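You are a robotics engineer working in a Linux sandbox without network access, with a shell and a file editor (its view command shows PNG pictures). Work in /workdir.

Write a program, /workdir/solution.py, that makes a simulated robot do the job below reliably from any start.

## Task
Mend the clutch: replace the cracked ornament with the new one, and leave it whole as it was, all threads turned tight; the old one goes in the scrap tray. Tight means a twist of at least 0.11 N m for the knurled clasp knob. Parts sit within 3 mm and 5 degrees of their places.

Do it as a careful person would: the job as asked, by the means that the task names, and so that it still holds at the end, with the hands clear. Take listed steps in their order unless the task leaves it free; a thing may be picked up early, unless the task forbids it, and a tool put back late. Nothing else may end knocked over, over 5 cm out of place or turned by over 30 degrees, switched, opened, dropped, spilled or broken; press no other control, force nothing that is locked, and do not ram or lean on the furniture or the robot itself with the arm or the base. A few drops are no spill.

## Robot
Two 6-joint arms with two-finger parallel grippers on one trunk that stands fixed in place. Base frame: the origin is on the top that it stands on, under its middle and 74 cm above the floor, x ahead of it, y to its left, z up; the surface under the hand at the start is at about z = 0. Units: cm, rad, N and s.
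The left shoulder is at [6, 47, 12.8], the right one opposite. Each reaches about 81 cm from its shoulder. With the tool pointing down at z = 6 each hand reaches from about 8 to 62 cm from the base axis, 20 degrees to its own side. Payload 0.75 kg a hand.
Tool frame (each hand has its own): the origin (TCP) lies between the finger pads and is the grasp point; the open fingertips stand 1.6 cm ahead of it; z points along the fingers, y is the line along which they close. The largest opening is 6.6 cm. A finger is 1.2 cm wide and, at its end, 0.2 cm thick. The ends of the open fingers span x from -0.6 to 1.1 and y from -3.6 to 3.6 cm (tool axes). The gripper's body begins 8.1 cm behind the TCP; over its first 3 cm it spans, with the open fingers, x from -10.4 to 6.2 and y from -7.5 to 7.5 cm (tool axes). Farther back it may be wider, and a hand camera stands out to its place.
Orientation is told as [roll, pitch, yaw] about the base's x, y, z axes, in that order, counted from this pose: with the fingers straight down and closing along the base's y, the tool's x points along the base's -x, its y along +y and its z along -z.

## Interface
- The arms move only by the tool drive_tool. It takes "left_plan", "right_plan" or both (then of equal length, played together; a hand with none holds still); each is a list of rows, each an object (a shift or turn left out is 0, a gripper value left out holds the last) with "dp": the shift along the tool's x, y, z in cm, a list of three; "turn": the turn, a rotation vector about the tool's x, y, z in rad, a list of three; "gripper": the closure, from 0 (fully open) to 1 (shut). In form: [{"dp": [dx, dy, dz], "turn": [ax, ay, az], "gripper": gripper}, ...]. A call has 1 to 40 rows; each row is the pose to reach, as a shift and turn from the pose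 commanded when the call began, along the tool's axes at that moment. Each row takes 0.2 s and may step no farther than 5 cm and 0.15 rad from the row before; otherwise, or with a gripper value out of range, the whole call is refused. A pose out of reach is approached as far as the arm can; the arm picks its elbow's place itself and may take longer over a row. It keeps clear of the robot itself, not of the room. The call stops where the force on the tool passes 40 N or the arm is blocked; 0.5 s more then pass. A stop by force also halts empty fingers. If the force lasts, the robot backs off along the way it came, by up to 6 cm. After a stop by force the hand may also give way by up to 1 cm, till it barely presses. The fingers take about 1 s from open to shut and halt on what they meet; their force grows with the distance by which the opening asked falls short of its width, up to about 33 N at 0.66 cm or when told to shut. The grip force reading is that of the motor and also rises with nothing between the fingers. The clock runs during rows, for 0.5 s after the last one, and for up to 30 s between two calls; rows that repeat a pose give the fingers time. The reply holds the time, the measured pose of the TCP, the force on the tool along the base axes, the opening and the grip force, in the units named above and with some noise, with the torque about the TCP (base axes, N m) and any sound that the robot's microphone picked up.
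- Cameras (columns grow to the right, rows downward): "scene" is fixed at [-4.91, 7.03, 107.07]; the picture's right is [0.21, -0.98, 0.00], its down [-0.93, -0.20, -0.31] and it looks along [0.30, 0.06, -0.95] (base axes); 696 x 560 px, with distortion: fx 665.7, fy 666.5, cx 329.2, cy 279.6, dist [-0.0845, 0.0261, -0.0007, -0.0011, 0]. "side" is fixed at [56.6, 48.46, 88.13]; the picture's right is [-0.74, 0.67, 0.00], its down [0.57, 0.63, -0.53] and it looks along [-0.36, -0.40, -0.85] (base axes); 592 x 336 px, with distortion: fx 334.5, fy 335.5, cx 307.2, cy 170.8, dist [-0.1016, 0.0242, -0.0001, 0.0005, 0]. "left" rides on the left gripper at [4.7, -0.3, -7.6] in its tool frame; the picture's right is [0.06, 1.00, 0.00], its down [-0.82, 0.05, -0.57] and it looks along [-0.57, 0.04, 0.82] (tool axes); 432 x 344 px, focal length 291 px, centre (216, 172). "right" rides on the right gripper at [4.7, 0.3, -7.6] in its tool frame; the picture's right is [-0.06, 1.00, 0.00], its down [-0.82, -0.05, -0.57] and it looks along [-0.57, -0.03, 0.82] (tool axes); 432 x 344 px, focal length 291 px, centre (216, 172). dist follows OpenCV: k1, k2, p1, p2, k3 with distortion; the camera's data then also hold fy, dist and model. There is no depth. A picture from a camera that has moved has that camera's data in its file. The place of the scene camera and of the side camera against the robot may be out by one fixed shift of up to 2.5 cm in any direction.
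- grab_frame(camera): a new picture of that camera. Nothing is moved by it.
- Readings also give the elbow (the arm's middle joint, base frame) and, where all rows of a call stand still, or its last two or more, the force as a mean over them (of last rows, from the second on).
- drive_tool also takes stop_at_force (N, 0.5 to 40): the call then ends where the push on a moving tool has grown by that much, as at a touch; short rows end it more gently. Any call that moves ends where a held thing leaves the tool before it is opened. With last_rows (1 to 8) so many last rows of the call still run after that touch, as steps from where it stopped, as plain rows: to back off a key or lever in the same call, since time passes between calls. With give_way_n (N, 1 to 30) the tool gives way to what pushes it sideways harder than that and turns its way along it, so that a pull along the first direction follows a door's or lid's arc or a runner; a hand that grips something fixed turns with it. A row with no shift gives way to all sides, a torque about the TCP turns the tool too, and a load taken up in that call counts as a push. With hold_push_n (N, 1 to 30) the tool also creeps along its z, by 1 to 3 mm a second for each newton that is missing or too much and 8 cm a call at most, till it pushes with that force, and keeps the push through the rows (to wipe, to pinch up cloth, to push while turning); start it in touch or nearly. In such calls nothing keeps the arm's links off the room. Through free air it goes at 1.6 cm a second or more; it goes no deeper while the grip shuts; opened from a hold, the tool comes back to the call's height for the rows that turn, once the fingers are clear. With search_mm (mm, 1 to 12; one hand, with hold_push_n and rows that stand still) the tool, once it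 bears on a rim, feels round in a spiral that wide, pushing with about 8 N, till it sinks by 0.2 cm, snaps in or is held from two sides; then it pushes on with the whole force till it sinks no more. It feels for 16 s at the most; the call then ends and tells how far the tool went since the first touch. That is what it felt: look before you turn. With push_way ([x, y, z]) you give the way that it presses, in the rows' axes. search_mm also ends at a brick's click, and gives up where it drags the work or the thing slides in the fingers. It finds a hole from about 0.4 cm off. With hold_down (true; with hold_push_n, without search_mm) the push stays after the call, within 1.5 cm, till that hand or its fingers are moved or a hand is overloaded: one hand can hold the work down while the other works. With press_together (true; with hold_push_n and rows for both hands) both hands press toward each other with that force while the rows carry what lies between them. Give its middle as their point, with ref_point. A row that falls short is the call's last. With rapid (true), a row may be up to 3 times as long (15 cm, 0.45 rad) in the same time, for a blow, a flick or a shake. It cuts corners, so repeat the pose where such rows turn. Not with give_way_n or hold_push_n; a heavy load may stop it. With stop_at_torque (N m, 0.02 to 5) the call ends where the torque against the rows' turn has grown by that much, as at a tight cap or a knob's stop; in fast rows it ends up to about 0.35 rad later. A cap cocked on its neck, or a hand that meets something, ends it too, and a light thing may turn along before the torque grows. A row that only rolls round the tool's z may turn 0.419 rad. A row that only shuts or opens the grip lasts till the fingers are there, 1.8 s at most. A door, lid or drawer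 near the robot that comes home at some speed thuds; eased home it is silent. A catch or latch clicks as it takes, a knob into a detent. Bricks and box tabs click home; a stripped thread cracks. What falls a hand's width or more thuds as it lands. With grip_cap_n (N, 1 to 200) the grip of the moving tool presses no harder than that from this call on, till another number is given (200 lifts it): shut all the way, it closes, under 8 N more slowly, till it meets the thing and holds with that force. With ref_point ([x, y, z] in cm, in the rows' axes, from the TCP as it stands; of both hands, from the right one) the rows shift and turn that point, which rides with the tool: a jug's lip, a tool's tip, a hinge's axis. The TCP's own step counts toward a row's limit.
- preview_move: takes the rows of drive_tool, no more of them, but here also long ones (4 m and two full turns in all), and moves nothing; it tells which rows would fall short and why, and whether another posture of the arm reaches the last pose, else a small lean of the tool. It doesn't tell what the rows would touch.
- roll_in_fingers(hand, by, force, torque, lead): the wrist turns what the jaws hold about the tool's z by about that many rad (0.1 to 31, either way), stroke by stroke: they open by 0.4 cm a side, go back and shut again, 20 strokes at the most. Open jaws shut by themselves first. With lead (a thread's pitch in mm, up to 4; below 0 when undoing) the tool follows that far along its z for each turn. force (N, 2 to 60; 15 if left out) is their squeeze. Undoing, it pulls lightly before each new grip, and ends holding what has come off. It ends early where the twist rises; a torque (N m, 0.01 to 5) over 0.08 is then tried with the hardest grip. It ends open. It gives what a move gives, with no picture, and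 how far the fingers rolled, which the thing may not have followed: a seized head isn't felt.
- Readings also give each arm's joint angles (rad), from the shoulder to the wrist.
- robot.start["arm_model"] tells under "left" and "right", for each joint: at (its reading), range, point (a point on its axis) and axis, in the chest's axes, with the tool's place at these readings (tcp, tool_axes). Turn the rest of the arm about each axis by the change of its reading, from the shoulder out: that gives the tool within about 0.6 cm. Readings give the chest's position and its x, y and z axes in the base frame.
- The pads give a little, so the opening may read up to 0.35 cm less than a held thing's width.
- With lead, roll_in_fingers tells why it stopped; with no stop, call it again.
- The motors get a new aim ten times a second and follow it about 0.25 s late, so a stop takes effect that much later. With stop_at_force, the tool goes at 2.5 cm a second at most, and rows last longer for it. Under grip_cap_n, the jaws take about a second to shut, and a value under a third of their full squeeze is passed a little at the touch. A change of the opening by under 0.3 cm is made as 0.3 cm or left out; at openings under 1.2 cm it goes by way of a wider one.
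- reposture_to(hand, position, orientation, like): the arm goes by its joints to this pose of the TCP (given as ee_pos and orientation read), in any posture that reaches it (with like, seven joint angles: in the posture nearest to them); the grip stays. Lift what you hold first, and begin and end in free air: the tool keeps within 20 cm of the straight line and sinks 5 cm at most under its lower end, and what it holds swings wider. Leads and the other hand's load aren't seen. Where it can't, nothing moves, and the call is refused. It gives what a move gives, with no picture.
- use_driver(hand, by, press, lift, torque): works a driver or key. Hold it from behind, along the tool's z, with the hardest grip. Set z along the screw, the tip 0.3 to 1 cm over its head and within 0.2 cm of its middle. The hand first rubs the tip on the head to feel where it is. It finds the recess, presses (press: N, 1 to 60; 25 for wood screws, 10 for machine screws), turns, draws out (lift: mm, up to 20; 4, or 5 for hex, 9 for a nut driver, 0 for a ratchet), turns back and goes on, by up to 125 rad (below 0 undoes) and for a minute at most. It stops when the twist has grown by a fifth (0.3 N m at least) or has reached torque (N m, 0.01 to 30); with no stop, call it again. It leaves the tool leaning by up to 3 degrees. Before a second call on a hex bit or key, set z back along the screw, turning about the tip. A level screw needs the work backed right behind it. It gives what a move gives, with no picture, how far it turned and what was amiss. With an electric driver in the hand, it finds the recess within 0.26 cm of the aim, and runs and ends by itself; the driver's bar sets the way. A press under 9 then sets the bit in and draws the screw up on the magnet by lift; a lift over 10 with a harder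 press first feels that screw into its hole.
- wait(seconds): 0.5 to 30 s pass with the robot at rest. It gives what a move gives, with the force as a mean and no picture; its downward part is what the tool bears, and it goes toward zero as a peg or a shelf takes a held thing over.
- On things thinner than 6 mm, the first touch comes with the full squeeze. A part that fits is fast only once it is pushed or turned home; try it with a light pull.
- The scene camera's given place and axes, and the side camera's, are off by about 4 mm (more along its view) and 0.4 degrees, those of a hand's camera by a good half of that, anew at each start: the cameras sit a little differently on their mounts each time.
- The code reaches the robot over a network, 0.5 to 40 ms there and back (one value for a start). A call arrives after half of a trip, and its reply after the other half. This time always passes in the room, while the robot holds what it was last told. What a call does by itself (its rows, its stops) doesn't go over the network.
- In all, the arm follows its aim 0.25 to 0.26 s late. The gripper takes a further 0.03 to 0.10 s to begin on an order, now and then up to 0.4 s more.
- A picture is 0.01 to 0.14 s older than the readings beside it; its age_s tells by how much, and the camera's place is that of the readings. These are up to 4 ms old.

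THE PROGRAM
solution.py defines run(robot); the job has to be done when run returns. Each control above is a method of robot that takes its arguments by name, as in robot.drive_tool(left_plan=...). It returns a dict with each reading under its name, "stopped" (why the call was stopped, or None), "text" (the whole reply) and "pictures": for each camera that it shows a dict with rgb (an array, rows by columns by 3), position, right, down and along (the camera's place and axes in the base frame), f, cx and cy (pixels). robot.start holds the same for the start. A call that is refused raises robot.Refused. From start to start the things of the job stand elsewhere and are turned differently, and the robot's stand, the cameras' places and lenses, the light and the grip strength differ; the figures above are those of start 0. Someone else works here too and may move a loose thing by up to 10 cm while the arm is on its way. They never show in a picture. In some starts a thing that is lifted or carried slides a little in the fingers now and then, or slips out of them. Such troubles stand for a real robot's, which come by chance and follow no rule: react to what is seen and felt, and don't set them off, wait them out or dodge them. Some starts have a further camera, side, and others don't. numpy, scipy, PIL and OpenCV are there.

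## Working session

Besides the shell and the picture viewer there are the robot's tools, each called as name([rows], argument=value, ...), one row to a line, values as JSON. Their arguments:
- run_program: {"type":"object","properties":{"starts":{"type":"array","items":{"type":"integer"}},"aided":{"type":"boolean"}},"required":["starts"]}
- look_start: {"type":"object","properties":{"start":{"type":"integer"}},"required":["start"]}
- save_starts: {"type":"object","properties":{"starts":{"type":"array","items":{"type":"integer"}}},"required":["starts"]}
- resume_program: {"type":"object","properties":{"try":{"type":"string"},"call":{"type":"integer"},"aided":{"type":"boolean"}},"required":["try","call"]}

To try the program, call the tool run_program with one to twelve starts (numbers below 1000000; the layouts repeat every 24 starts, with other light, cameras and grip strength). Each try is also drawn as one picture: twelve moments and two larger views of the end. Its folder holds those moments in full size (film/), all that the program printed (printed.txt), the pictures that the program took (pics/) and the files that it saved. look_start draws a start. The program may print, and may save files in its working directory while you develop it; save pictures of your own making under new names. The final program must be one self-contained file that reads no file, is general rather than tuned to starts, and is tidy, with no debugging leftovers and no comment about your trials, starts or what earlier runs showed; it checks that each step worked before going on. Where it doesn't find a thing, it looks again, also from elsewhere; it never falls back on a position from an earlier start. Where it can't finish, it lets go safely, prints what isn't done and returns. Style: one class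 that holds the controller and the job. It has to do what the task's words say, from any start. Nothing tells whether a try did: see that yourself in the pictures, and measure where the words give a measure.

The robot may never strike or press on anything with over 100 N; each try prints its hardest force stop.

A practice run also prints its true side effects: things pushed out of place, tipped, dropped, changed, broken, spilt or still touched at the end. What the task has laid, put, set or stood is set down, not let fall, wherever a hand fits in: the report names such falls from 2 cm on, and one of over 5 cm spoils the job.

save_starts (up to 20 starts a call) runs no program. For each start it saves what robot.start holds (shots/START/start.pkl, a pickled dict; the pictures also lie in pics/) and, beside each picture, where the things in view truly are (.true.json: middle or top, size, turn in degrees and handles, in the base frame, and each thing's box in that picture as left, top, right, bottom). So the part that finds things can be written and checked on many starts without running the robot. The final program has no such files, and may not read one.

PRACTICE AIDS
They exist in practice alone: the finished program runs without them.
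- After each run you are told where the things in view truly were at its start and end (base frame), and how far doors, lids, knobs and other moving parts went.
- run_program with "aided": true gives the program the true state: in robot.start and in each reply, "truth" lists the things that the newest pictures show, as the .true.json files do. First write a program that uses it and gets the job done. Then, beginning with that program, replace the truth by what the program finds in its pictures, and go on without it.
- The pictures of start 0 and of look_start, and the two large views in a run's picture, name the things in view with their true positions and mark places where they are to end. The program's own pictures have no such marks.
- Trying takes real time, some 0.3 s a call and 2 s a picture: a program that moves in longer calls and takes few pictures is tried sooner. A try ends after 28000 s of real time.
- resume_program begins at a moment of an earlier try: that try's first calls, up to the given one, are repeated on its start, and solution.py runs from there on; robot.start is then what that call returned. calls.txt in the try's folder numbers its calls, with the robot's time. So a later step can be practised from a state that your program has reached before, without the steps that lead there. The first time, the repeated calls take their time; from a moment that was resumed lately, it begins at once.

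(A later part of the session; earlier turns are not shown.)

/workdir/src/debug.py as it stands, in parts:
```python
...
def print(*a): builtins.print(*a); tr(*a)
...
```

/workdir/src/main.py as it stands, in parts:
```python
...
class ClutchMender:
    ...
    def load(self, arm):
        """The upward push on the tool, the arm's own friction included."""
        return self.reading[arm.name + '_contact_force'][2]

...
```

run_program(starts=[1230,2231,3232,4233,5234,6235,7236,8237,9238,10239,11240,12241])

```text
start 1230: the program ran to its end; ended at 487 s after 400 calls; force stops 0; side effects: none; picture: runs/062_start1230/film.png
truly, at the start (base frame, cm): ornament middle [16.6, -20.5, 1.0], turned 36.0 degrees; knurled clasp knob middle [24.0, 0.0, 15.1], turned -90.0 degrees; cracked ornament middle [24.0, 0.0, 13.1], turned -90.0 degrees; scrap tray top [17.6, 25.8, 0.4], turned -79.0 degrees; box clutch middle [24.0, 0.0, 8.0], turned -90.0 degrees; scrap tray middle [17.6, 25.8, 1.3], turned -79.0 degrees; leaflet middle [67.1, 0.7, 13.3], turned -93.0 degrees
truly, at the end (base frame, cm): ornament middle [24.0, 0.0, 13.1], turned -30.0 degrees; knurled clasp knob middle [24.0, 0.0, 15.1], turned -86.0 degrees; cracked ornament middle [18.6, 25.0, 1.4], turned -118.0 degrees; scrap tray top [17.6, 25.8, 0.4], turned -79.0 degrees; scrap tray middle [17.6, 25.8, 1.3], turned -79.0 degrees; repair ticket middle [60.4, -33.0, 3.1], turned -90.0 degrees
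The clutch is mended.

start 2231: the program ran to its end; ended at 507 s after 429 calls; force stops 0; side effects: none; picture: runs/062_start2231/film.png
truly, at the start (base frame, cm): ornament middle [40.5, -1.1, 1.0], turned -132.0 degrees; knurled clasp knob middle [29.0, 0.0, 15.1], turned -90.0 degrees; cracked ornament middle [29.0, 0.0, 13.1], turned -90.0 degrees; scrap tray top [31.4, 30.8, 0.4], turned -72.0 degrees; box clutch middle [29.0, 0.0, 8.0], turned -90.0 degrees; scrap tray middle [31.4, 30.8, 1.3], turned -72.0 degrees; leaflet middle [65.1, 11.2, 13.3], turned -100.0 degrees
truly, at the end (base frame, cm): ornament middle [29.0, 0.1, 13.1], turned -121.0 degrees; knurled clasp knob middle [29.0, 0.0, 15.1], turned -20.0 degrees; cracked ornament middle [31.1, 29.9, 1.4], turned -116.0 degrees; scrap tray top [31.4, 30.8, 0.4], turned -72.0 degrees; scrap tray middle [31.4, 30.8, 1.3], turned -72.0 degrees
The clutch is mended.

start 3232: the program ran to its end; ended at 518 s after 428 calls; force stops 0; side effects: none; picture: runs/062_start3232/film.png
truly, at the start (base frame, cm): ornament middle [33.0, -17.1, 1.0], turned -160.0 degrees; knurled clasp knob middle [29.0, 0.0, 15.1], turned -90.0 degrees; cracked ornament middle [29.0, 0.0, 13.1], turned -90.0 degrees; scrap tray top [22.0, 22.8, 0.4], turned -79.0 degrees; box clutch middle [29.0, 0.0, 8.0], turned -90.0 degrees; scrap tray middle [22.0, 22.8, 1.3], turned -79.0 degrees; leaflet middle [58.2, 1.6, 13.3], turned -71.0 degrees
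truly, at the end (base frame, cm): ornament middle [28.9, 0.0, 13.1], turned 34.0 degrees; knurled clasp knob middle [29.0, 0.0, 15.1], turned 50.0 degrees; cracked ornament middle [22.3, 22.7, 1.4], turned -117.0 degrees; scrap tray top [22.0, 22.8, 0.4], turned -79.0 degrees; scrap tray middle [22.0, 22.8, 1.3], turned -79.0 degrees
Could not fit the new ornament: the new ornament is not where it was.
The clutch is mended.

start 4233: the program ran to its end; ended at 441 s after 352 calls; force stops 0; side effects: none; picture: runs/062_start4233/film.png
truly, at the start (base frame, cm): ornament middle [18.8, -4.8, 1.0], turned 50.0 degrees; knurled clasp knob middle [29.0, 0.0, 15.1], turned -90.0 degrees; cracked ornament middle [29.0, 0.0, 13.1], turned -90.0 degrees; scrap tray top [38.7, 32.8, 0.4], turned -83.0 degrees; box clutch middle [29.0, 0.0, 8.0], turned -90.0 degrees; scrap tray middle [38.7, 32.8, 1.3], turned -83.0 degrees; leaflet middle [68.6, 12.5, 13.3], turned -86.0 degrees
truly, at the end (base frame, cm): ornament middle [29.1, 0.0, 13.1], turned -118.0 degrees; knurled clasp knob middle [29.0, -0.1, 15.1], turned 96.0 degrees; cracked ornament middle [39.5, 32.3, 1.4], turned -124.0 degrees; scrap tray top [38.7, 32.8, 0.4], turned -83.0 degrees; scrap tray middle [38.7, 32.8, 1.3], turned -83.0 degrees
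The clutch is mended.

start 5234: the program ran to its end; ended at 476 s after 396 calls; force stops 0; side effects: none; picture: runs/062_start5234/film.png
truly, at the start (base frame, cm): ornament middle [40.6, -7.9, 1.0], turned 121.0 degrees; knurled clasp knob middle [29.0, 0.0, 15.1], turned -90.0 degrees; cracked ornament middle [29.0, 0.0, 13.1], turned -90.0 degrees; scrap tray top [28.3, 34.4, 0.4], turned -128.0 degrees; box clutch middle [29.0, 0.0, 8.0], turned -90.0 degrees; scrap tray middle [28.3, 34.4, 1.3], turned -128.0 degrees; leaflet middle [60.1, -3.4, 13.3], turned -75.0 degrees
truly, at the end (base frame, cm): ornament middle [29.0, 0.1, 13.1], turned 54.0 degrees; knurled clasp knob middle [29.0, 0.1, 15.1], turned 68.0 degrees; cracked ornament middle [29.5, 34.3, 1.4], turned -136.0 degrees; scrap tray top [28.4, 34.4, 0.4], turned -128.0 degrees; scrap tray middle [28.4, 34.4, 1.3], turned -128.0 degrees
The clutch is mended.

start 6235: the program ran to its end; ended at 490 s after 389 calls; force stops 0; side effects: none; picture: runs/062_start6235/film.png
truly, at the start (base frame, cm): ornament middle [18.3, -28.3, 1.0], turned -76.0 degrees; knurled clasp knob middle [29.0, 0.0, 15.1], turned -90.0 degrees; cracked ornament middle [29.0, 0.0, 13.1], turned -90.0 degrees; scrap tray top [36.8, 31.1, 0.4], turned -102.0 degrees; box clutch middle [29.0, 0.0, 8.0], turned -90.0 degrees; scrap tray middle [36.8, 31.1, 1.3], turned -102.0 degrees; leaflet middle [58.2, 6.6, 13.3], turned -81.0 degrees
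truly, at the end (base frame, cm): ornament middle [28.9, 0.1, 13.1], turned -150.0 degrees; knurled clasp knob middle [28.9, 0.1, 15.1], turned 66.0 degrees; cracked ornament middle [36.8, 30.5, 1.4], turned -129.0 degrees; scrap tray top [36.8, 31.1, 0.4], turned -102.0 degrees; scrap tray middle [36.8, 31.1, 1.3], turned -102.0 degrees
The clutch is mended.

start 7236: the program ran to its end; ended at 501 s after 432 calls; force stops 0; side effects: none; picture: runs/062_start7236/film.png
truly, at the start (base frame, cm): ornament middle [15.7, -19.0, 1.0], turned 71.0 degrees; knurled clasp knob middle [29.0, 0.0, 15.1], turned -90.0 degrees; cracked ornament middle [29.0, 0.0, 13.1], turned -90.0 degrees; scrap tray top [21.6, 22.2, 0.4], turned -93.0 degrees; box clutch middle [29.0, 0.0, 8.0], turned -90.0 degrees; scrap tray middle [21.6, 22.2, 1.3], turned -93.0 degrees; leaflet middle [66.4, -2.2, 13.3], turned -92.0 degrees
truly, at the end (base frame, cm): ornament middle [29.1, -0.1, 13.1], turned 2.0 degrees; knurled clasp knob middle [29.0, -0.1, 15.1], turned -70.0 degrees; cracked ornament middle [22.3, 20.6, 1.4], turned -136.0 degrees; scrap tray top [21.6, 22.2, 0.4], turned -93.0 degrees; scrap tray middle [21.6, 22.2, 1.3], turned -93.0 degrees
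The clutch is mended.

start 8237: the program ran to its end; ended at 533 s after 438 calls; force stops 0; side effects: none; picture: runs/062_start8237/film.png
truly, at the start (base frame, cm): ornament middle [27.6, -13.5, 1.0], turned -17.0 degrees; knurled clasp knob middle [24.0, 5.0, 15.1], turned -90.0 degrees; cracked ornament middle [24.0, 5.0, 13.1], turned -90.0 degrees; scrap tray top [23.8, 33.3, 0.4], turned -110.0 degrees; box clutch middle [24.0, 5.0, 8.0], turned -90.0 degrees; scrap tray middle [23.8, 33.3, 1.3], turned -110.0 degrees; leaflet middle [63.5, 8.7, 13.3], turned -97.0 degrees
truly, at the end (base frame, cm): ornament middle [23.9, 5.0, 13.1], turned -47.0 degrees; knurled clasp knob middle [24.0, 5.0, 15.1], turned 56.0 degrees; cracked ornament middle [24.4, 32.5, 1.4], turned -130.0 degrees; scrap tray top [23.8, 33.3, 0.4], turned -110.0 degrees; scrap tray middle [23.8, 33.3, 1.3], turned -110.0 degrees
The clutch is mended.

start 9238: the program ran to its end; ended at 442 s after 360 calls; force stops 0; side effects: none; picture: runs/062_start9238/film.png
truly, at the start (base frame, cm): ornament middle [35.2, -7.8, 1.0], turned 77.0 degrees; knurled clasp knob middle [24.0, -5.0, 15.1], turned -90.0 degrees; cracked ornament middle [24.0, -5.0, 13.1], turned -90.0 degrees; scrap tray top [30.8, 27.5, 0.4], turned -92.0 degrees; box clutch middle [24.0, -5.0, 8.0], turned -90.0 degrees; scrap tray middle [30.8, 27.5, 1.3], turned -92.0 degrees; leaflet middle [57.5, 5.8, 13.3], turned -78.0 degrees
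truly, at the end (base frame, cm): ornament middle [24.0, -5.0, 13.1], turned 30.0 degrees; knurled clasp knob middle [24.0, -5.0, 15.1], turned -63.0 degrees; cracked ornament middle [31.9, 27.0, 1.4], turned -104.0 degrees; scrap tray top [30.8, 27.5, 0.4], turned -92.0 degrees; scrap tray middle [30.8, 27.5, 1.3], turned -92.0 degrees; repair ticket middle [60.4, -38.0, 3.1], turned -90.0 degrees; box clutch middle [24.0, -5.0, 8.0], turned -90.0 degrees
The clutch is mended.

start 10239: the program ran to its end; ended at 444 s after 374 calls; force stops 0; side effects: none; picture: runs/062_start10239/film.png
truly, at the start (base frame, cm): ornament middle [24.2, 23.3, 1.0], turned 167.0 degrees; knurled clasp knob middle [11.0, 10.0, 15.1], turned 90.0 degrees; cracked ornament middle [11.0, 10.0, 13.1], turned 90.0 degrees; scrap tray top [18.4, -19.5, 0.4], turned 57.0 degrees; scrap tray middle [18.4, -19.5, 1.3], turned 57.0 degrees
truly, at the end (base frame, cm): ornament middle [11.0, 10.0, 13.1], turned -152.0 degrees; knurled clasp knob middle [11.0, 10.0, 15.1], turned -100.0 degrees; cracked ornament middle [18.7, -18.8, 1.4], turned 88.0 degrees; scrap tray top [18.4, -19.5, 0.4], turned 57.0 degrees; scrap tray middle [18.4, -19.5, 1.3], turned 57.0 degrees; box clutch middle [11.0, 10.0, 8.0], turned 89.0 degrees
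The clutch is mended.

start 11240: the program ran to its end; ended at 438 s after 368 calls; force stops 0; side effects: none; picture: runs/062_start11240/film.png
truly, at the start (base frame, cm): ornament middle [20.5, -18.1, 1.0], turned 101.0 degrees; knurled clasp knob middle [29.0, -5.0, 15.1], turned -90.0 degrees; cracked ornament middle [29.0, -5.0, 13.1], turned -90.0 degrees; scrap tray top [40.9, 22.8, 0.4], turned -60.0 degrees; box clutch middle [29.0, -5.0, 8.0], turned -90.0 degrees; scrap tray middle [40.9, 22.8, 1.3], turned -60.0 degrees; leaflet middle [70.6, -9.5, 13.3], turned -87.0 degrees
truly, at the end (base frame, cm): ornament middle [29.0, -4.9, 13.1], turned 89.0 degrees; knurled clasp knob middle [29.0, -4.9, 15.1], turned -72.0 degrees; cracked ornament middle [41.3, 22.4, 1.4], turned -101.0 degrees; scrap tray top [40.9, 22.8, 0.4], turned -60.0 degrees; scrap tray middle [40.9, 22.8, 1.3], turned -60.0 degrees
The clutch is mended.

start 12241: the program ran to its end; ended at 500 s after 432 calls; force stops 0; side effects: none; picture: runs/062_start12241/film.png
truly, at the start (base frame, cm): ornament middle [25.2, -13.5, 1.0], turned -37.0 degrees; knurled clasp knob middle [14.0, 5.0, 15.1], turned -90.0 degrees; cracked ornament middle [14.0, 5.0, 13.1], turned -90.0 degrees; scrap tray top [22.6, 26.1, 0.4], turned -96.0 degrees; box clutch middle [14.0, 5.0, 8.0], turned -90.0 degrees; leaflet middle [47.4, 16.1, 13.3], turned -76.0 degrees; scrap tray middle [22.6, 26.1, 1.3], turned -96.0 degrees; repair ticket middle [50.4, -28.0, 3.1], turned -90.0 degrees
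truly, at the end (base frame, cm): ornament middle [14.1, 4.9, 13.1], turned -91.0 degrees; knurled clasp knob middle [14.0, 5.0, 15.1], turned 105.0 degrees; cracked ornament middle [22.5, 26.2, 1.4], turned -154.0 degrees; scrap tray top [22.6, 26.1, 0.4], turned -96.0 degrees; scrap tray middle [22.6, 26.1, 1.3], turned -96.0 degrees; repair ticket middle [50.4, -28.0, 3.1], turned -90.0 degrees; leaflet middle [47.4, 16.1, 13.3], turned -76.0 degrees; ribbon reel middle [60.8, 50.0, 1.3], turned -40.0 degrees
The clutch is mended.
```

```bash
cd /workdir; sed -n 205,240p runs/061_start228/trace.txt | cut -c1-260; echo; grep -n "offer(.*" runs/058_start180/trace.txt | cut -c1-100; python3 - <<'EOF'
import pickle, numpy as np
for run,a,b in (('061_start228',278,303),('058_start180',305,320),('061_start221',275,292)):
    log=[e for e in pickle.load(open(f'/workdir/runs/{run}/log.pkl','rb')) if e[0]!='state']
    print(run)
    for i in range(a,b):
        n,k,r=log[i]
        T={t['name']:t for t in r.get('truth',[]) if 'centre' in t}
        arm='left' if 'left_plan' in k else 'right'
        f=lambda nm: (T[nm]['centre'],T[nm]['tilt'],T[nm]['yaw']) if nm in T else None
        print(i,n,f('ornament'),f('knurled clasp knob'),f('box clutch'),r.get(arm+'_contact_force'))
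EOF
```

```text
          [258-259 t292] settle(right,T[17.54 -3.33  2.88]z[-0.  0.]) -> None miss [ 0.05 -0.02 -0.01] [ 0.1  -0.34 -0.  ]
          [260-262 t294] slide(right,[0.1  0.   0.85],T[17.6  -3.41  1.03]z[0. 0.],0,0.12,0.40) -> True
          [263-263 t294] stays(right,knob) -> True hits 66 share 0.82 rest [17.52 -3.39  1.03] axis [-0. -0.  1.] TRUE [17.4, -3.3, 1.0] tilt 0
        [254-263 t294] reach_table(right,knob,T[17.57 -3.39  1.88]z[-0.  0.]) -> True
        [264-264 t295] grasp(right,knob,T[17.52 -3.39  1.03]z[0. 0.]) -> None TRUE [17.4, -3.3, 1.0] tilt 0 undone 41.4 tw -0.08 open 2.37 F [-1.3, -2.3, 4.4] M [0.04, 0.0, -0.08]
        [267-266 t296] watch_held(right,..) -> True hits 50 share 0.96 held T[ 0.08 -0.    0.52]z[-0.3  0. ] TRUE [17.3, -3.7, 2.6] tilt 2
      [245-266 t296] pick_up(right,knob,0) -> True
    [245-266 t296] fetch(knob,[right],[0]) -> {arm=right lean=0 yaws=[1.01,-0.09]}
        [267-269 t304] travel(right,T[29.43 -0.29 19.44]z[ 0.5 -0.2]) -> None
          [271-270 t304] watch_held(right,..) -> True hits 43 share 0.84 held T[ 0.12 -0.01  0.46]z[-0.1 -0. ] rel [0.02 0.14 6.72] tilt 0.2 TRUE [0.1 0.2 6.5] tilt 0 yaw -57.0 cl [29.0, 0.0, 8.0] 0
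          [271-270 t304] watch_clutch(right,..,True) -> True hits 141 share 0.98 clutch T[29.37 -0.32 12.32]z[-0.1 -0.2] sd [0.29 0.5  0.3 ] rel [0.04 0.16 6.62] tilt 0.3 TRUE [0.1 0.2 6.5] tilt 0 yaw -57.0 cl [29.0, 0.0, 8.0] 0
        [270-270 t304] watch_both(right,True) -> True hits 141 share 0.98
        [271-279 t310] settle(right,T[29.48 -0.35 18.28]z[0.3 0.2]) -> None miss [ 0.14  0.03 -0.26] [0.21 0.02 0.11]
          [281-280 t310] watch_held(right,..) -> True hits 44 share 0.86 held T[ 0.15 -0.    0.41]z[-0.2 -0. ] rel [0.1  0.01 5.28] tilt 0.2 TRUE [0.2 0.  5.2] tilt 1 yaw -57.0 cl [29.0, 0.0, 8.0] 0
          [281-280 t310] watch_clutch(right,..,False) -> True hits 147 share 0.97 clutch T[29.41 -0.32 12.27]z[-0.1 -0.2] sd [0.29 0.5  0.29] rel [ 0.1  -0.01  5.33] tilt 0.2 TRUE [0.2 0.  5.2] tilt 1 yaw -57.0 cl [29.0, 0.0, 8.0] 0
        [280-280 t310] watch_both(right,False) -> True hits 147 share 0.97
        [281-283 t313] slide(right,[ 0.15 -0.    1.41],T[29.41 -0.32 12.27]z[-0.1 -0.2],3.05) -> True rel [ 0.09 -0.04  3.87] tilt 0.8 TRUE [ 0.2 -0.1  3.7] tilt 1 yaw -58.0 cl [29.0, 0.0, 8.0] 0
          [285-284 t313] watch_held(right,..) -> True hits 48 share 0.94 held T[ 0.15 -0.    0.41]z[-0.2 -0.1] rel [ 0.08 -0.04  3.87] tilt 0.8 TRUE [ 0.2 -0.1  3.7] tilt 1 yaw -58.0 cl [29.0, 0.0, 8.0] 0
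          [285-284 t313] watch_clutch(right,..,False) -> True hits 147 share 0.96 clutch T[29.38 -0.32 12.29]z[ 0.1 -0.2] sd [0.29 0.5  0.29] rel [ 0.12 -0.05  3.86] tilt 0.7 TRUE [ 0.2 -0.1  3.7] tilt 1 yaw -58.0 cl [29.0, 0.0, 8.0] 0
        [284-284 t313] watch_both(right,False) -> True hits 147 share 0.96
        [285-287 t315] centre(right,[ 0.16 -0.    1.41],T[29.38 -0.32 12.29]z[ 0.1 -0.2],0.06) -> None rel [ 0.02 -0.07  3.74] tilt 1.0 TRUE [0.2 0.  3.8] tilt 5 yaw -75.0 cl [29.0, -0.1, 8.0] 0
        [288-301 t325] slide(right,[ 0.16 -0.    1.41],T[29.38 -0.32 12.29]z[ 0.1 -0.2],2.20,0.10,0.18) -> False rel [0.17 0.08 3.49] tilt 0.7 TRUE [0.1 0.  3.4] tilt 1 yaw -74.0 cl [29.2, 0.1, 8.1] 1
          [303-302 t325] watch_held(right,..) -> True hits 45 share 0.96 held T[ 0.07 -0.02  0.31]z[-0.3 -0.1] rel [0.25 0.06 3.59] tilt 0.8 TRUE [0.1 0.  3.4] tilt 1 yaw -74.0 cl [29.2, 0.1, 8.1] 1
          [303-302 t325] watch_clutch(right,..,True) -> True hits 142 share 0.95 clutch T[29.6  -0.22 12.34]z[ 1.5 -0.1] sd [0.29 0.5  0.29] rel [ 0.04 -0.04  3.54] tilt 1.7 TRUE [0.1 0.  3.4] tilt 1 yaw -74.0 cl [29.2, 0.1, 8.1] 1
        [302-302 t325] watch_both(right,True) -> True hits 142 share 0.95
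        [303-302 t325] caught(right) -> True
      [267-302 t325] offer(right,-0.09,0) -> None
      [304-304 t329] stroke(right,-2.60,0.15) -> True rel [ 0.09 -0.01  3.5 ] tilt 2.1 TRUE [0.2 0.  3.4] tilt 1 yaw -155.0 cl [29.2, 0.1, 8.1] 2 undone 37.8 tw 0.11 open 2.22 F [-4.6, -5.1, 5.8] M [-0.29, 0.25, 0.11]
        [305-310 t334] slide(right,[ 0.07 -0.02  0.31],T[29.6  -0.22 12.34]z[ 1.5 -0.1],4.10,0.15) -> True rel [ 0.14 -0.05  4.07] tilt 1.6 TRUE [0.3 0.  3.4] tilt 2 yaw -156.0 cl [29.2, 0.0, 8.7] 2
        [312-311 t334] watch_held(right,..) -> True hits 34 share 0.74 held T[0.04 0.   0.36]z[-0.2  0. ] rel [ 0.16 -0.07  4.02] tilt 1.4 TRUE [0.3 0.  3.4] tilt 2 yaw -156.0 cl [29.2, 0.0, 8.7] 2
        [312-311 t334] watch_clutch(right,..,True) -> True hits 62 share 0.91 clutch T[29.62 -0.29 12.86]z[ 1.4 -0.2] sd [0.28 0.5  0.29] rel [0.1  0.02 3.49] tilt 1.4 TRUE [0.3 0.  3.4] tilt 2 yaw -156.0 cl [29.2, 0.0, 8.7] 2
        [312-316 t337] slide(right,[ 0.07 -0.02  0.31],T[29.6  -0.22 12.34]z[ 1.5 -0.1],3.40,0.20) -> True rel [0.08 0.07 2.88] tilt 1.3 TRUE [0.2 0.  3.4] tilt 2 yaw -156.0 cl [29.2, 0.1, 8.1] 2
        [317-317 t337] watch_clutch(right) -> True hits 64 share 0.94 clutch T[29.6  -0.22 12.26]z[ 1.2 -0.6] sd [0.28 0.5  0.29] rel [0.1  0.   3.48] tilt 1.1 TRUE [0.2 0.  3.4] tilt 2 yaw -156.0 cl [29.2, 0.1, 8.1] 2
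      [305-317 t337] lift_off(right) -> False
    [267-317 t337] start_thread(right,-0.09) -> None
        [320-322 t344] slide(right,[0.10,0,0.85],T[29.67 -0.26 15.74]z[ 1.2 -0.6],0,0.20) -> True

179:    [188-216 t254] offer(right,-0.08,0) -> None
254:      [293-321 t365] offer(left,0.09,0) -> None
061_start228
278 drive_tool ([29.0, 0.0, 13.1], 0, 0.0) ([29.1, 0.2, 17.4], 0, -57.0) ([29.0, 0.0, 8.0], 0, -89.0) [1.0, 3.4, 1.4]
279 drive_tool ([29.0, 0.0, 13.1], 0, 0.0) ([29.2, 0.0, 17.3], 1, -57.0) ([29.0, 0.0, 8.0], 0, -89.0) [1.7, 5.3, 1.7]
280 grab_frame ([29.0, 0.0, 13.1], 0, 0.0) ([29.2, 0.0, 17.3], 1, -57.0) ([29.0, 0.0, 8.0], 0, -89.0) None
281 drive_tool ([29.0, 0.0, 13.1], 0, 0.0) ([29.2, -0.1, 16.5], 1, -57.0) ([29.0, 0.0, 8.0], 0, -89.0) [4.5, 10.0, 3.9]
282 drive_tool ([29.0, 0.0, 13.1], 0, 0.0) ([29.2, 0.0, 16.4], 1, -57.0) ([29.0, 0.0, 8.0], 0, -89.0) [3.8, 6.9, 2.3]
283 drive_tool ([29.0, 0.0, 13.1], 0, 0.0) ([29.2, -0.1, 15.8], 1, -58.0) ([29.0, 0.0, 8.0], 0, -89.0) [4.8, 10.1, 1.7]
284 grab_frame ([29.0, 0.0, 13.1], 0, 0.0) ([29.2, -0.1, 15.8], 1, -58.0) ([29.0, 0.0, 8.0], 0, -89.0) None
285 drive_tool ([29.0, -0.1, 13.1], 0, 24.0) ([29.2, -0.1, 15.9], 5, -75.0) ([29.0, -0.1, 8.0], 0, -90.0) [2.8, 4.2, -1.1]
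286 drive_tool ([29.0, -0.1, 13.1], 0, 24.0) ([29.2, -0.1, 15.9], 5, -75.0) ([29.0, -0.1, 8.0], 0, -90.0) [0.2, 0.9, -1.2]
287 drive_tool ([29.0, -0.1, 13.1], 0, 24.0) ([29.2, -0.1, 15.9], 5, -75.0) ([29.0, -0.1, 8.0], 0, -90.0) [-0.4, -1.8, -3.4]
288 drive_tool ([29.0, -0.1, 13.1], 0, 24.0) ([29.2, 0.0, 15.9], 5, -75.0) ([29.0, -0.1, 8.0], 0, -90.0) [-0.1, -1.1, -1.8]
289 drive_tool ([29.0, -0.1, 13.1], 0, 24.0) ([29.2, 0.2, 15.8], 5, -75.0) ([29.0, -0.1, 8.0], 0, -90.0) [2.9, 4.0, 0.3]
290 drive_tool ([29.0, -0.1, 13.1], 0, 24.0) ([29.1, 0.1, 15.8], 5, -75.0) ([29.0, -0.1, 8.0], 0, -90.0) [1.0, 2.1, 0.0]
291 drive_tool ([29.0, -0.1, 13.1], 0, 24.0) ([29.1, 0.1, 15.8], 5, -75.0) ([29.0, -0.1, 8.0], 0, -90.0) [5.6, 10.4, 6.6]
292 drive_tool ([29.0, -0.1, 13.1], 0, 24.0) ([29.1, 0.1, 15.8], 5, -75.0) ([29.0, -0.1, 8.0], 0, -90.0) [5.6, 9.5, 7.2]
293 drive_tool ([28.9, -0.1, 13.1], 0, 21.0) ([29.0, -0.1, 15.6], 0, -74.0) ([28.9, -0.1, 8.0], 0, -90.0) [4.9, 8.3, 7.6]
294 drive_tool ([28.9, -0.1, 13.1], 0, 21.0) ([28.9, -0.1, 15.6], 0, -74.0) ([28.9, -0.1, 8.0], 0, -90.0) [-1.7, -1.6, 0.0]
295 drive_tool ([28.9, -0.1, 13.1], 0, 21.0) ([28.9, -0.1, 15.6], 0, -74.0) ([28.9, -0.1, 8.0], 0, -90.0) [3.9, 8.8, 7.1]
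296 drive_tool ([28.9, -0.1, 13.1], 0, 21.0) ([29.0, -0.1, 15.6], 0, -74.0) ([28.9, -0.1, 8.0], 0, -90.0) [-5.4, -5.3, -1.8]
297 drive_tool ([29.0, -0.1, 13.1], 1, 21.0) ([29.1, -0.1, 15.6], 0, -74.0) ([29.0, -0.1, 8.0], 1, -90.0) [-4.2, -3.9, 4.6]
298 drive_tool ([29.2, 0.0, 13.1], 1, 20.0) ([29.3, 0.1, 15.6], 1, -74.0) ([29.2, 0.1, 8.0], 1, -90.0) [0.0, 4.0, 9.2]
299 drive_tool ([29.2, 0.0, 13.1], 1, 20.0) ([29.3, 0.1, 15.6], 1, -74.0) ([29.2, 0.1, 8.0], 1, -90.0) [1.7, 5.3, 9.6]
300 drive_tool ([29.3, 0.0, 13.2], 1, 20.0) ([29.3, 0.1, 15.6], 1, -74.0) ([29.2, 0.1, 8.1], 1, -90.0) [0.2, 4.5, 11.6]
301 drive_tool ([29.3, 0.0, 13.2], 1, 20.0) ([29.3, 0.1, 15.6], 1, -74.0) ([29.2, 0.1, 8.1], 1, -90.0) [-1.5, 2.5, 6.3]
302 grab_frame ([29.3, 0.0, 13.2], 1, 20.0) ([29.3, 0.1, 15.6], 1, -74.0) ([29.2, 0.1, 8.1], 1, -90.0) None
058_start180
305 drive_tool ([29.0, 0.0, 13.1], 0, 1.0) ([29.0, -0.1, 16.3], 0, -42.0) ([29.1, 0.0, 8.0], 0, -90.0) [4.6, -7.4, 1.2]
306 drive_tool ([29.0, 0.0, 13.1], 0, 1.0) ([29.0, -0.1, 16.3], 0, -42.0) ([29.1, 0.0, 8.0], 0, -90.0) [4.6, -8.1, 1.3]
307 drive_tool ([29.0, 0.0, 13.1], 0, 1.0) ([29.1, -0.2, 15.9], 0, -42.0) ([29.1, 0.0, 8.0], 0, -90.0) [6.8, -12.7, 2.8]
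308 drive_tool ([29.0, 0.0, 13.1], 0, 1.0) ([29.1, -0.2, 15.9], 0, -42.0) ([29.1, 0.0, 8.0], 0, -90.0) [4.1, -9.8, 0.8]
309 drive_tool ([29.0, 0.0, 13.1], 0, 1.0) ([29.2, 0.0, 15.8], 0, -42.0) ([29.1, 0.0, 8.0], 0, -90.0) [6.4, -13.0, 2.3]
310 grab_frame ([29.0, 0.0, 13.1], 0, 1.0) ([29.2, 0.0, 15.8], 0, -42.0) ([29.1, 0.0, 8.0], 0, -90.0) None
311 drive_tool ([29.0, 0.0, 13.1], 0, 1.0) ([29.2, 0.0, 15.8], 0, -42.0) ([29.1, 0.0, 8.0], 0, -90.0) [5.3, -12.2, 2.4]
312 drive_tool ([29.0, 0.0, 13.2], 0, 7.0) ([29.1, 0.0, 15.6], 1, -41.0) ([29.0, 0.0, 8.1], 0, -90.0) [6.2, -11.1, 1.8]
313 drive_tool ([29.0, 0.0, 13.1], 0, 7.0) ([29.1, 0.0, 15.6], 1, -41.0) ([29.0, 0.0, 8.0], 0, -90.0) [4.2, -9.2, 0.8]
314 drive_tool ([29.0, 0.0, 13.1], 0, 7.0) ([29.1, 0.0, 15.6], 0, -41.0) ([29.1, 0.0, 8.0], 0, -90.0) [4.8, -11.6, 3.6]
315 drive_tool ([29.0, 0.0, 13.1], 0, 7.0) ([29.1, 0.0, 15.6], 0, -41.0) ([29.1, 0.0, 8.0], 0, -90.0) [4.0, -8.6, 3.9]
316 drive_tool ([29.0, 0.0, 13.1], 0, 7.0) ([29.0, 0.0, 15.6], 0, -41.0) ([29.0, 0.0, 8.0], 0, -90.0) [4.0, -10.7, 5.5]
317 drive_tool ([29.0, 0.0, 13.1], 0, 7.0) ([29.0, 0.0, 15.6], 0, -41.0) ([29.0, 0.0, 8.0], 0, -90.0) [4.8, -11.0, 6.0]
318 drive_tool ([29.0, 0.0, 13.1], 0, 7.0) ([29.0, 0.0, 15.6], 0, -41.0) ([29.0, 0.0, 8.0], 0, -90.0) [4.0, -9.7, 7.2]
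319 drive_tool ([29.0, 0.0, 13.1], 0, 7.0) ([29.0, 0.0, 15.6], 0, -41.0) ([29.0, 0.0, 8.0], 0, -90.0) [4.0, -9.5, 8.1]
061_start221
275 drive_tool ([24.0, 5.0, 13.1], 0, -59.0) ([24.0, 5.0, 16.7], 0, 74.0) ([23.9, 5.0, 8.0], 0, -90.0) [1.9, -2.9, 2.3]
276 drive_tool ([24.0, 5.0, 13.1], 0, -59.0) ([24.0, 5.0, 16.5], 0, 74.0) ([23.9, 5.0, 8.0], 0, -90.0) [0.6, -2.4, 1.7]
277 drive_tool ([24.0, 5.0, 13.1], 0, -59.0) ([24.0, 5.0, 16.2], 0, 74.0) ([23.9, 5.0, 8.0], 0, -90.0) [1.7, -1.7, 2.3]
278 drive_tool ([24.0, 5.0, 13.1], 0, -59.0) ([24.0, 5.0, 15.9], 0, 74.0) ([23.9, 5.0, 8.0], 0, -90.0) [-0.8, 1.3, 0.6]
279 grab_frame ([24.0, 5.0, 13.1], 0, -59.0) ([24.0, 5.0, 15.9], 0, 74.0) ([23.9, 5.0, 8.0], 0, -90.0) None
280 drive_tool ([24.0, 5.0, 13.1], 0, -59.0) ([24.0, 4.9, 15.9], 0, 74.0) ([23.9, 5.0, 8.0], 0, -90.0) [-0.6, -1.9, 3.0]
281 drive_tool ([24.0, 5.0, 13.1], 0, -63.0) ([24.0, 5.0, 15.6], 0, 73.0) ([24.0, 5.0, 8.0], 0, -90.0) [1.6, -2.1, 3.8]
282 drive_tool ([24.0, 5.0, 13.1], 0, -63.0) ([24.0, 5.0, 15.6], 0, 73.0) ([24.0, 5.0, 8.0], 0, -90.0) [4.1, -5.4, 7.8]
283 drive_tool ([24.0, 5.0, 13.1], 0, -63.0) ([24.0, 5.0, 15.6], 0, 73.0) ([24.0, 5.0, 8.0], 0, -90.0) [3.2, -5.1, 10.3]
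284 drive_tool ([24.0, 5.0, 13.1], 0, -63.0) ([24.0, 5.0, 15.6], 0, 73.0) ([24.0, 5.0, 8.0], 0, -90.0) [1.4, -2.5, 8.8]
285 grab_frame ([24.0, 5.0, 13.1], 0, -63.0) ([24.0, 5.0, 15.6], 0, 73.0) ([24.0, 5.0, 8.0], 0, -90.0) None
286 drive_tool ([24.0, 5.0, 13.1], 0, -63.0) ([24.0, 5.0, 15.6], 0, 73.0) ([24.0, 5.0, 8.0], 0, -90.0) [1.9, -4.1, 10.2]
287 drive_tool ([24.0, 5.0, 13.1], 0, -63.0) ([24.0, 5.0, 15.5], 0, -106.0) ([24.0, 5.0, 8.0], 0, -90.0) [-0.4, -0.1, 8.3]
288 drive_tool ([24.0, 5.0, 13.1], 0, -63.0) ([24.0, 5.0, 15.5], 0, -107.0) ([24.0, 5.0, 8.0], 0, -90.0) [0.4, -0.1, 3.7]
289 drive_tool ([24.0, 5.1, 13.1], 0, -63.0) ([24.0, 5.1, 15.5], 0, -107.0) ([24.0, 5.1, 8.0], 0, -90.0) [-2.5, 7.3, -1.4]
290 drive_tool ([24.0, 5.1, 13.1], 0, -62.0) ([23.9, 5.1, 15.5], 0, -107.0) ([23.9, 5.1, 8.0], 0, -90.0) [-3.7, 7.6, -4.1]
291 drive_tool ([23.9, 5.1, 13.1], 0, -63.0) ([23.9, 5.1, 15.5], 0, -107.0) ([23.9, 5.1, 8.0], 0, -90.0) [-4.1, 9.8, -7.0]
```

run_program(starts=[300,301,302,303,304,305,306,307,308,309,310,311])

```text
start 300: the program ran to its end; ended at 455 s after 376 calls; force stops 0; side effects: none; picture: runs/063_start300/film.png
truly, at the start (base frame, cm): ornament middle [15.7, -19.0, 1.0], turned 71.0 degrees; knurled clasp knob middle [29.0, 0.0, 15.1], turned -90.0 degrees; cracked ornament middle [29.0, 0.0, 13.1], turned -90.0 degrees; scrap tray top [21.6, 22.2, 0.4], turned -93.0 degrees; box clutch middle [29.0, 0.0, 8.0], turned -90.0 degrees; scrap tray middle [21.6, 22.2, 1.3], turned -93.0 degrees; leaflet middle [66.4, -2.2, 13.3], turned -92.0 degrees
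truly, at the end (base frame, cm): ornament middle [29.1, 0.1, 13.1], turned 7.0 degrees; knurled clasp knob middle [29.0, 0.0, 15.1], turned -82.0 degrees; cracked ornament middle [22.1, 21.4, 1.4], turned -136.0 degrees; scrap tray top [21.6, 22.2, 0.4], turned -93.0 degrees; scrap tray middle [21.6, 22.2, 1.3], turned -93.0 degrees
The clutch is mended.

start 301: the program ran to its end; ended at 508 s after 426 calls; force stops 0; side effects: none; picture: runs/063_start301/film.png
truly, at the start (base frame, cm): ornament middle [6.4, -16.5, 1.0], turned -71.0 degrees; knurled clasp knob middle [24.0, -10.0, 15.1], turned -90.0 degrees; cracked ornament middle [24.0, -10.0, 13.1], turned -90.0 degrees; scrap tray top [39.6, 17.4, 0.4], turned -72.0 degrees; box clutch middle [24.0, -10.0, 8.0], turned -90.0 degrees; scrap tray middle [39.6, 17.4, 1.3], turned -72.0 degrees; thread spool middle [72.0, 46.0, 2.8], turned -90.0 degrees; ribbon reel middle [70.8, 35.0, 1.3], turned -40.0 degrees; leaflet middle [62.3, -1.1, 13.3], turned -92.0 degrees
truly, at the end (base frame, cm): ornament middle [24.0, -10.1, 13.1], turned -150.0 degrees; knurled clasp knob middle [24.0, -10.0, 15.1], turned -53.0 degrees; cracked ornament middle [40.3, 16.5, 1.4], turned -46.0 degrees; scrap tray top [39.6, 17.4, 0.4], turned -72.0 degrees; box clutch middle [24.0, -10.0, 8.0], turned -91.0 degrees; scrap tray middle [39.6, 17.4, 1.3], turned -72.0 degrees; repair ticket middle [60.4, -43.0, 3.1], turned -90.0 degrees
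Could not put the cracked ornament in the tray: the cracked ornament sticks on the stud.
The clutch is mended.

start 302: the program ran to its end; ended at 721 s after 555 calls; force stops 0; side effects: none; picture: runs/063_start302/film.png
truly, at the start (base frame, cm): ornament middle [17.5, -3.0, 1.0], turned -149.0 degrees; knurled clasp knob middle [29.0, 0.0, 15.1], turned -90.0 degrees; cracked ornament middle [29.0, 0.0, 13.1], turned -90.0 degrees; scrap tray top [22.8, 34.3, 0.4], turned -97.0 degrees; box clutch middle [29.0, 0.0, 8.0], turned -90.0 degrees; scrap tray middle [22.8, 34.3, 1.3], turned -97.0 degrees; leaflet middle [64.4, 3.2, 13.3], turned -83.0 degrees
truly, at the end (base frame, cm): ornament middle [29.0, 0.0, 13.1], turned 175.0 degrees; knurled clasp knob middle [29.0, 0.0, 15.1], turned -85.0 degrees; cracked ornament middle [23.4, 34.4, 1.4], turned -131.0 degrees; scrap tray top [22.8, 34.3, 0.4], turned -97.0 degrees; scrap tray middle [22.8, 34.3, 1.3], turned -97.0 degrees
Could not fit the new ornament: the new ornament slipped out of the fingers.
The clutch is mended.

start 303: the program ran to its end; ended at 566 s after 446 calls; force stops 0; side effects: none; picture: runs/063_start303/film.png
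truly, at the start (base frame, cm): ornament middle [24.2, 23.3, 1.0], turned 167.0 degrees; knurled clasp knob middle [11.0, 10.0, 15.1], turned 90.0 degrees; cracked ornament middle [11.0, 10.0, 13.1], turned 90.0 degrees; scrap tray top [18.4, -19.5, 0.4], turned 57.0 degrees; box clutch middle [11.0, 10.0, 8.0], turned 90.0 degrees; scrap tray middle [18.4, -19.5, 1.3], turned 57.0 degrees
truly, at the end (base frame, cm): ornament middle [10.9, 10.0, 13.1], turned -151.0 degrees; knurled clasp knob middle [11.0, 10.0, 15.1], turned -32.0 degrees; cracked ornament middle [19.1, -18.6, 1.4], turned 88.0 degrees; scrap tray top [18.4, -19.5, 0.4], turned 57.0 degrees; scrap tray middle [18.4, -19.5, 1.3], turned 57.0 degrees; box clutch middle [11.0, 10.0, 8.0], turned 89.0 degrees
Could not screw the knob on tight: the knob slipped out of the fingers.
Could not screw the knob on tight: the knob slipped out of the fingers.
The clutch is mended.

start 304: the program ran to its end; ended at 454 s after 364 calls; force stops 0; side effects: none; picture: runs/063_start304/film.png
truly, at the start (base frame, cm): ornament middle [33.0, -17.1, 1.0], turned -160.0 degrees; knurled clasp knob middle [29.0, 0.0, 15.1], turned -90.0 degrees; cracked ornament middle [29.0, 0.0, 13.1], turned -90.0 degrees; scrap tray top [22.0, 22.8, 0.4], turned -79.0 degrees; box clutch middle [29.0, 0.0, 8.0], turned -90.0 degrees; scrap tray middle [22.0, 22.8, 1.3], turned -79.0 degrees; leaflet middle [58.2, 1.6, 13.3], turned -71.0 degrees
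truly, at the end (base frame, cm): ornament middle [29.0, 0.0, 13.1], turned 108.0 degrees; knurled clasp knob middle [29.0, 0.1, 15.1], turned 47.0 degrees; cracked ornament middle [22.6, 22.9, 1.4], turned -134.0 degrees; scrap tray top [22.0, 22.8, 0.4], turned -79.0 degrees; scrap tray middle [22.0, 22.8, 1.3], turned -79.0 degrees
The clutch is mended.

start 305: the program ran to its end; ended at 498 s after 384 calls; force stops 0; side effects: none; picture: runs/063_start305/film.png
truly, at the start (base frame, cm): ornament middle [21.2, 8.9, 1.0], turned 57.0 degrees; knurled clasp knob middle [11.0, 10.0, 15.1], turned 90.0 degrees; cracked ornament middle [11.0, 10.0, 13.1], turned 90.0 degrees; scrap tray top [1.6, -13.6, 0.4], turned 89.0 degrees; box clutch middle [11.0, 10.0, 8.0], turned 90.0 degrees
truly, at the end (base frame, cm): ornament middle [10.9, 9.9, 13.1], turned -124.0 degrees; knurled clasp knob middle [11.0, 9.9, 15.1], turned -35.0 degrees; cracked ornament middle [1.9, -12.8, 1.4], turned 119.0 degrees; scrap tray top [1.6, -13.6, 0.4], turned 89.0 degrees; box clutch middle [11.0, 9.9, 8.0], turned 89.0 degrees
Could not screw the knob on tight: the left arm fell short.
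The clutch is mended.

start 306: the program ran to its end; ended at 466 s after 384 calls; force stops 0; side effects: none; picture: runs/063_start306/film.png
truly, at the start (base frame, cm): ornament middle [33.5, -11.4, 1.0], turned 124.0 degrees; knurled clasp knob middle [24.0, 0.0, 15.1], turned -90.0 degrees; cracked ornament middle [24.0, 0.0, 13.1], turned -90.0 degrees; scrap tray top [40.6, 17.2, 0.4], turned -60.0 degrees; box clutch middle [24.0, 0.0, 8.0], turned -90.0 degrees; scrap tray middle [40.6, 17.2, 1.3], turned -60.0 degrees; leaflet middle [62.2, 7.4, 13.3], turned -93.0 degrees
truly, at the end (base frame, cm): ornament middle [23.9, 0.1, 13.1], turned 120.0 degrees; knurled clasp knob middle [24.0, 0.0, 15.1], turned -85.0 degrees; cracked ornament middle [41.8, 17.0, 1.4], turned -90.0 degrees; scrap tray top [40.6, 17.2, 0.4], turned -60.0 degrees; scrap tray middle [40.6, 17.2, 1.3], turned -60.0 degrees; repair ticket middle [60.4, -33.0, 3.1], turned -90.0 degrees
Could not take the knob off: the knob slipped out of the fingers.
The clutch is mended.

start 307: the program ran to its end; ended at 561 s after 471 calls; force stops 0; side effects: none; picture: runs/063_start307/film.png
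truly, at the start (base frame, cm): ornament middle [18.3, -28.3, 1.0], turned -76.0 degrees; knurled clasp knob middle [29.0, 0.0, 15.1], turned -90.0 degrees; cracked ornament middle [29.0, 0.0, 13.1], turned -90.0 degrees; scrap tray top [36.8, 31.1, 0.4], turned -102.0 degrees; box clutch middle [29.0, 0.0, 8.0], turned -90.0 degrees; leaflet middle [58.2, 6.6, 13.3], turned -81.0 degrees; scrap tray middle [36.8, 31.1, 1.3], turned -102.0 degrees
truly, at the end (base frame, cm): ornament middle [29.0, 0.1, 13.1], turned -151.0 degrees; knurled clasp knob middle [29.0, 0.0, 15.1], turned -82.0 degrees; cracked ornament middle [38.1, 30.1, 1.4], turned -124.0 degrees; scrap tray top [36.8, 31.1, 0.4], turned -102.0 degrees; scrap tray middle [36.8, 31.1, 1.3], turned -102.0 degrees
Could not screw the knob on tight: the knob does not sit well in the fingers.
The clutch is mended.

start 308: the program ran to its end; ended at 556 s after 451 calls; force stops 0; side effects: none; picture: runs/063_start308/film.png
truly, at the start (base frame, cm): ornament middle [27.2, -21.2, 1.0], turned -13.0 degrees; knurled clasp knob middle [24.0, 5.0, 15.1], turned -90.0 degrees; cracked ornament middle [24.0, 5.0, 13.1], turned -90.0 degrees; scrap tray top [40.6, 32.2, 0.4], turned -59.0 degrees; box clutch middle [24.0, 5.0, 8.0], turned -90.0 degrees; scrap tray middle [40.6, 32.2, 1.3], turned -59.0 degrees; leaflet middle [64.1, 8.9, 13.3], turned -95.0 degrees
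truly, at the end (base frame, cm): ornament middle [23.9, 5.0, 13.1], turned -28.0 degrees; knurled clasp knob middle [24.0, 5.1, 15.1], turned -9.0 degrees; cracked ornament middle [41.0, 31.5, 1.4], turned -111.0 degrees; scrap tray top [40.6, 32.2, 0.4], turned -59.0 degrees; scrap tray middle [40.6, 32.2, 1.3], turned -59.0 degrees; repair ticket middle [60.4, -28.0, 3.1], turned -90.0 degrees; box clutch middle [24.0, 5.1, 8.0], turned -91.0 degrees
Could not take the knob off: the knob slipped out of the fingers.
Could not screw the knob on tight: the knob slipped out of the fingers.
The clutch is mended.

start 309: the program ran to its end; ended at 490 s after 416 calls; force stops 0; side effects: none; picture: runs/063_start309/film.png
truly, at the start (base frame, cm): ornament middle [22.1, -19.7, 1.0], turned -97.0 degrees; knurled clasp knob middle [29.0, 0.0, 15.1], turned -90.0 degrees; cracked ornament middle [29.0, 0.0, 13.1], turned -90.0 degrees; scrap tray top [39.4, 22.3, 0.4], turned -101.0 degrees; box clutch middle [29.0, 0.0, 8.0], turned -90.0 degrees; scrap tray middle [39.4, 22.3, 1.3], turned -101.0 degrees; leaflet middle [61.3, 6.3, 13.3], turned -79.0 degrees
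truly, at the end (base frame, cm): ornament middle [29.0, 0.0, 13.1], turned -151.0 degrees; knurled clasp knob middle [29.0, -0.1, 15.1], turned 58.0 degrees; cracked ornament middle [39.1, 21.8, 1.4], turned -133.0 degrees; scrap tray top [39.4, 22.3, 0.4], turned -101.0 degrees; scrap tray middle [39.4, 22.3, 1.3], turned -101.0 degrees
The clutch is mended.

start 310: the program ran to its end; ended at 474 s after 377 calls; force stops 0; side effects: none; picture: runs/063_start310/film.png
truly, at the start (base frame, cm): ornament middle [35.2, -7.8, 1.0], turned 77.0 degrees; knurled clasp knob middle [24.0, -5.0, 15.1], turned -90.0 degrees; cracked ornament middle [24.0, -5.0, 13.1], turned -90.0 degrees; scrap tray top [30.8, 27.5, 0.4], turned -92.0 degrees; box clutch middle [24.0, -5.0, 8.0], turned -90.0 degrees; scrap tray middle [30.8, 27.5, 1.3], turned -92.0 degrees; leaflet middle [57.5, 5.8, 13.3], turned -78.0 degrees
truly, at the end (base frame, cm): ornament middle [24.0, -4.9, 13.1], turned 29.0 degrees; knurled clasp knob middle [24.0, -4.9, 15.1], turned -84.0 degrees; cracked ornament middle [31.9, 27.9, 1.4], turned -103.0 degrees; scrap tray top [30.8, 27.5, 0.4], turned -92.0 degrees; scrap tray middle [30.8, 27.5, 1.3], turned -92.0 degrees; repair ticket middle [60.4, -38.0, 3.1], turned -90.0 degrees
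Could not take the knob off: the knob slipped out of the fingers.
The clutch is mended.

start 311: the program ran to its end; ended at 498 s after 407 calls; force stops 0; side effects: none; picture: runs/063_start311/film.png
truly, at the start (base frame, cm): ornament middle [40.5, -1.1, 1.0], turned -132.0 degrees; knurled clasp knob middle [29.0, 0.0, 15.1], turned -90.0 degrees; cracked ornament middle [29.0, 0.0, 13.1], turned -90.0 degrees; scrap tray top [31.4, 30.8, 0.4], turned -72.0 degrees; box clutch middle [29.0, 0.0, 8.0], turned -90.0 degrees; scrap tray middle [31.4, 30.8, 1.3], turned -72.0 degrees; leaflet middle [65.1, 11.2, 13.3], turned -100.0 degrees
truly, at the end (base frame, cm): ornament middle [29.0, 0.1, 13.1], turned -151.0 degrees; knurled clasp knob middle [29.0, 0.1, 15.1], turned 68.0 degrees; cracked ornament middle [30.6, 30.4, 1.4], turned -113.0 degrees; scrap tray top [31.4, 30.8, 0.4], turned -72.0 degrees; scrap tray middle [31.4, 30.8, 1.3], turned -72.0 degrees
The clutch is mended.
```

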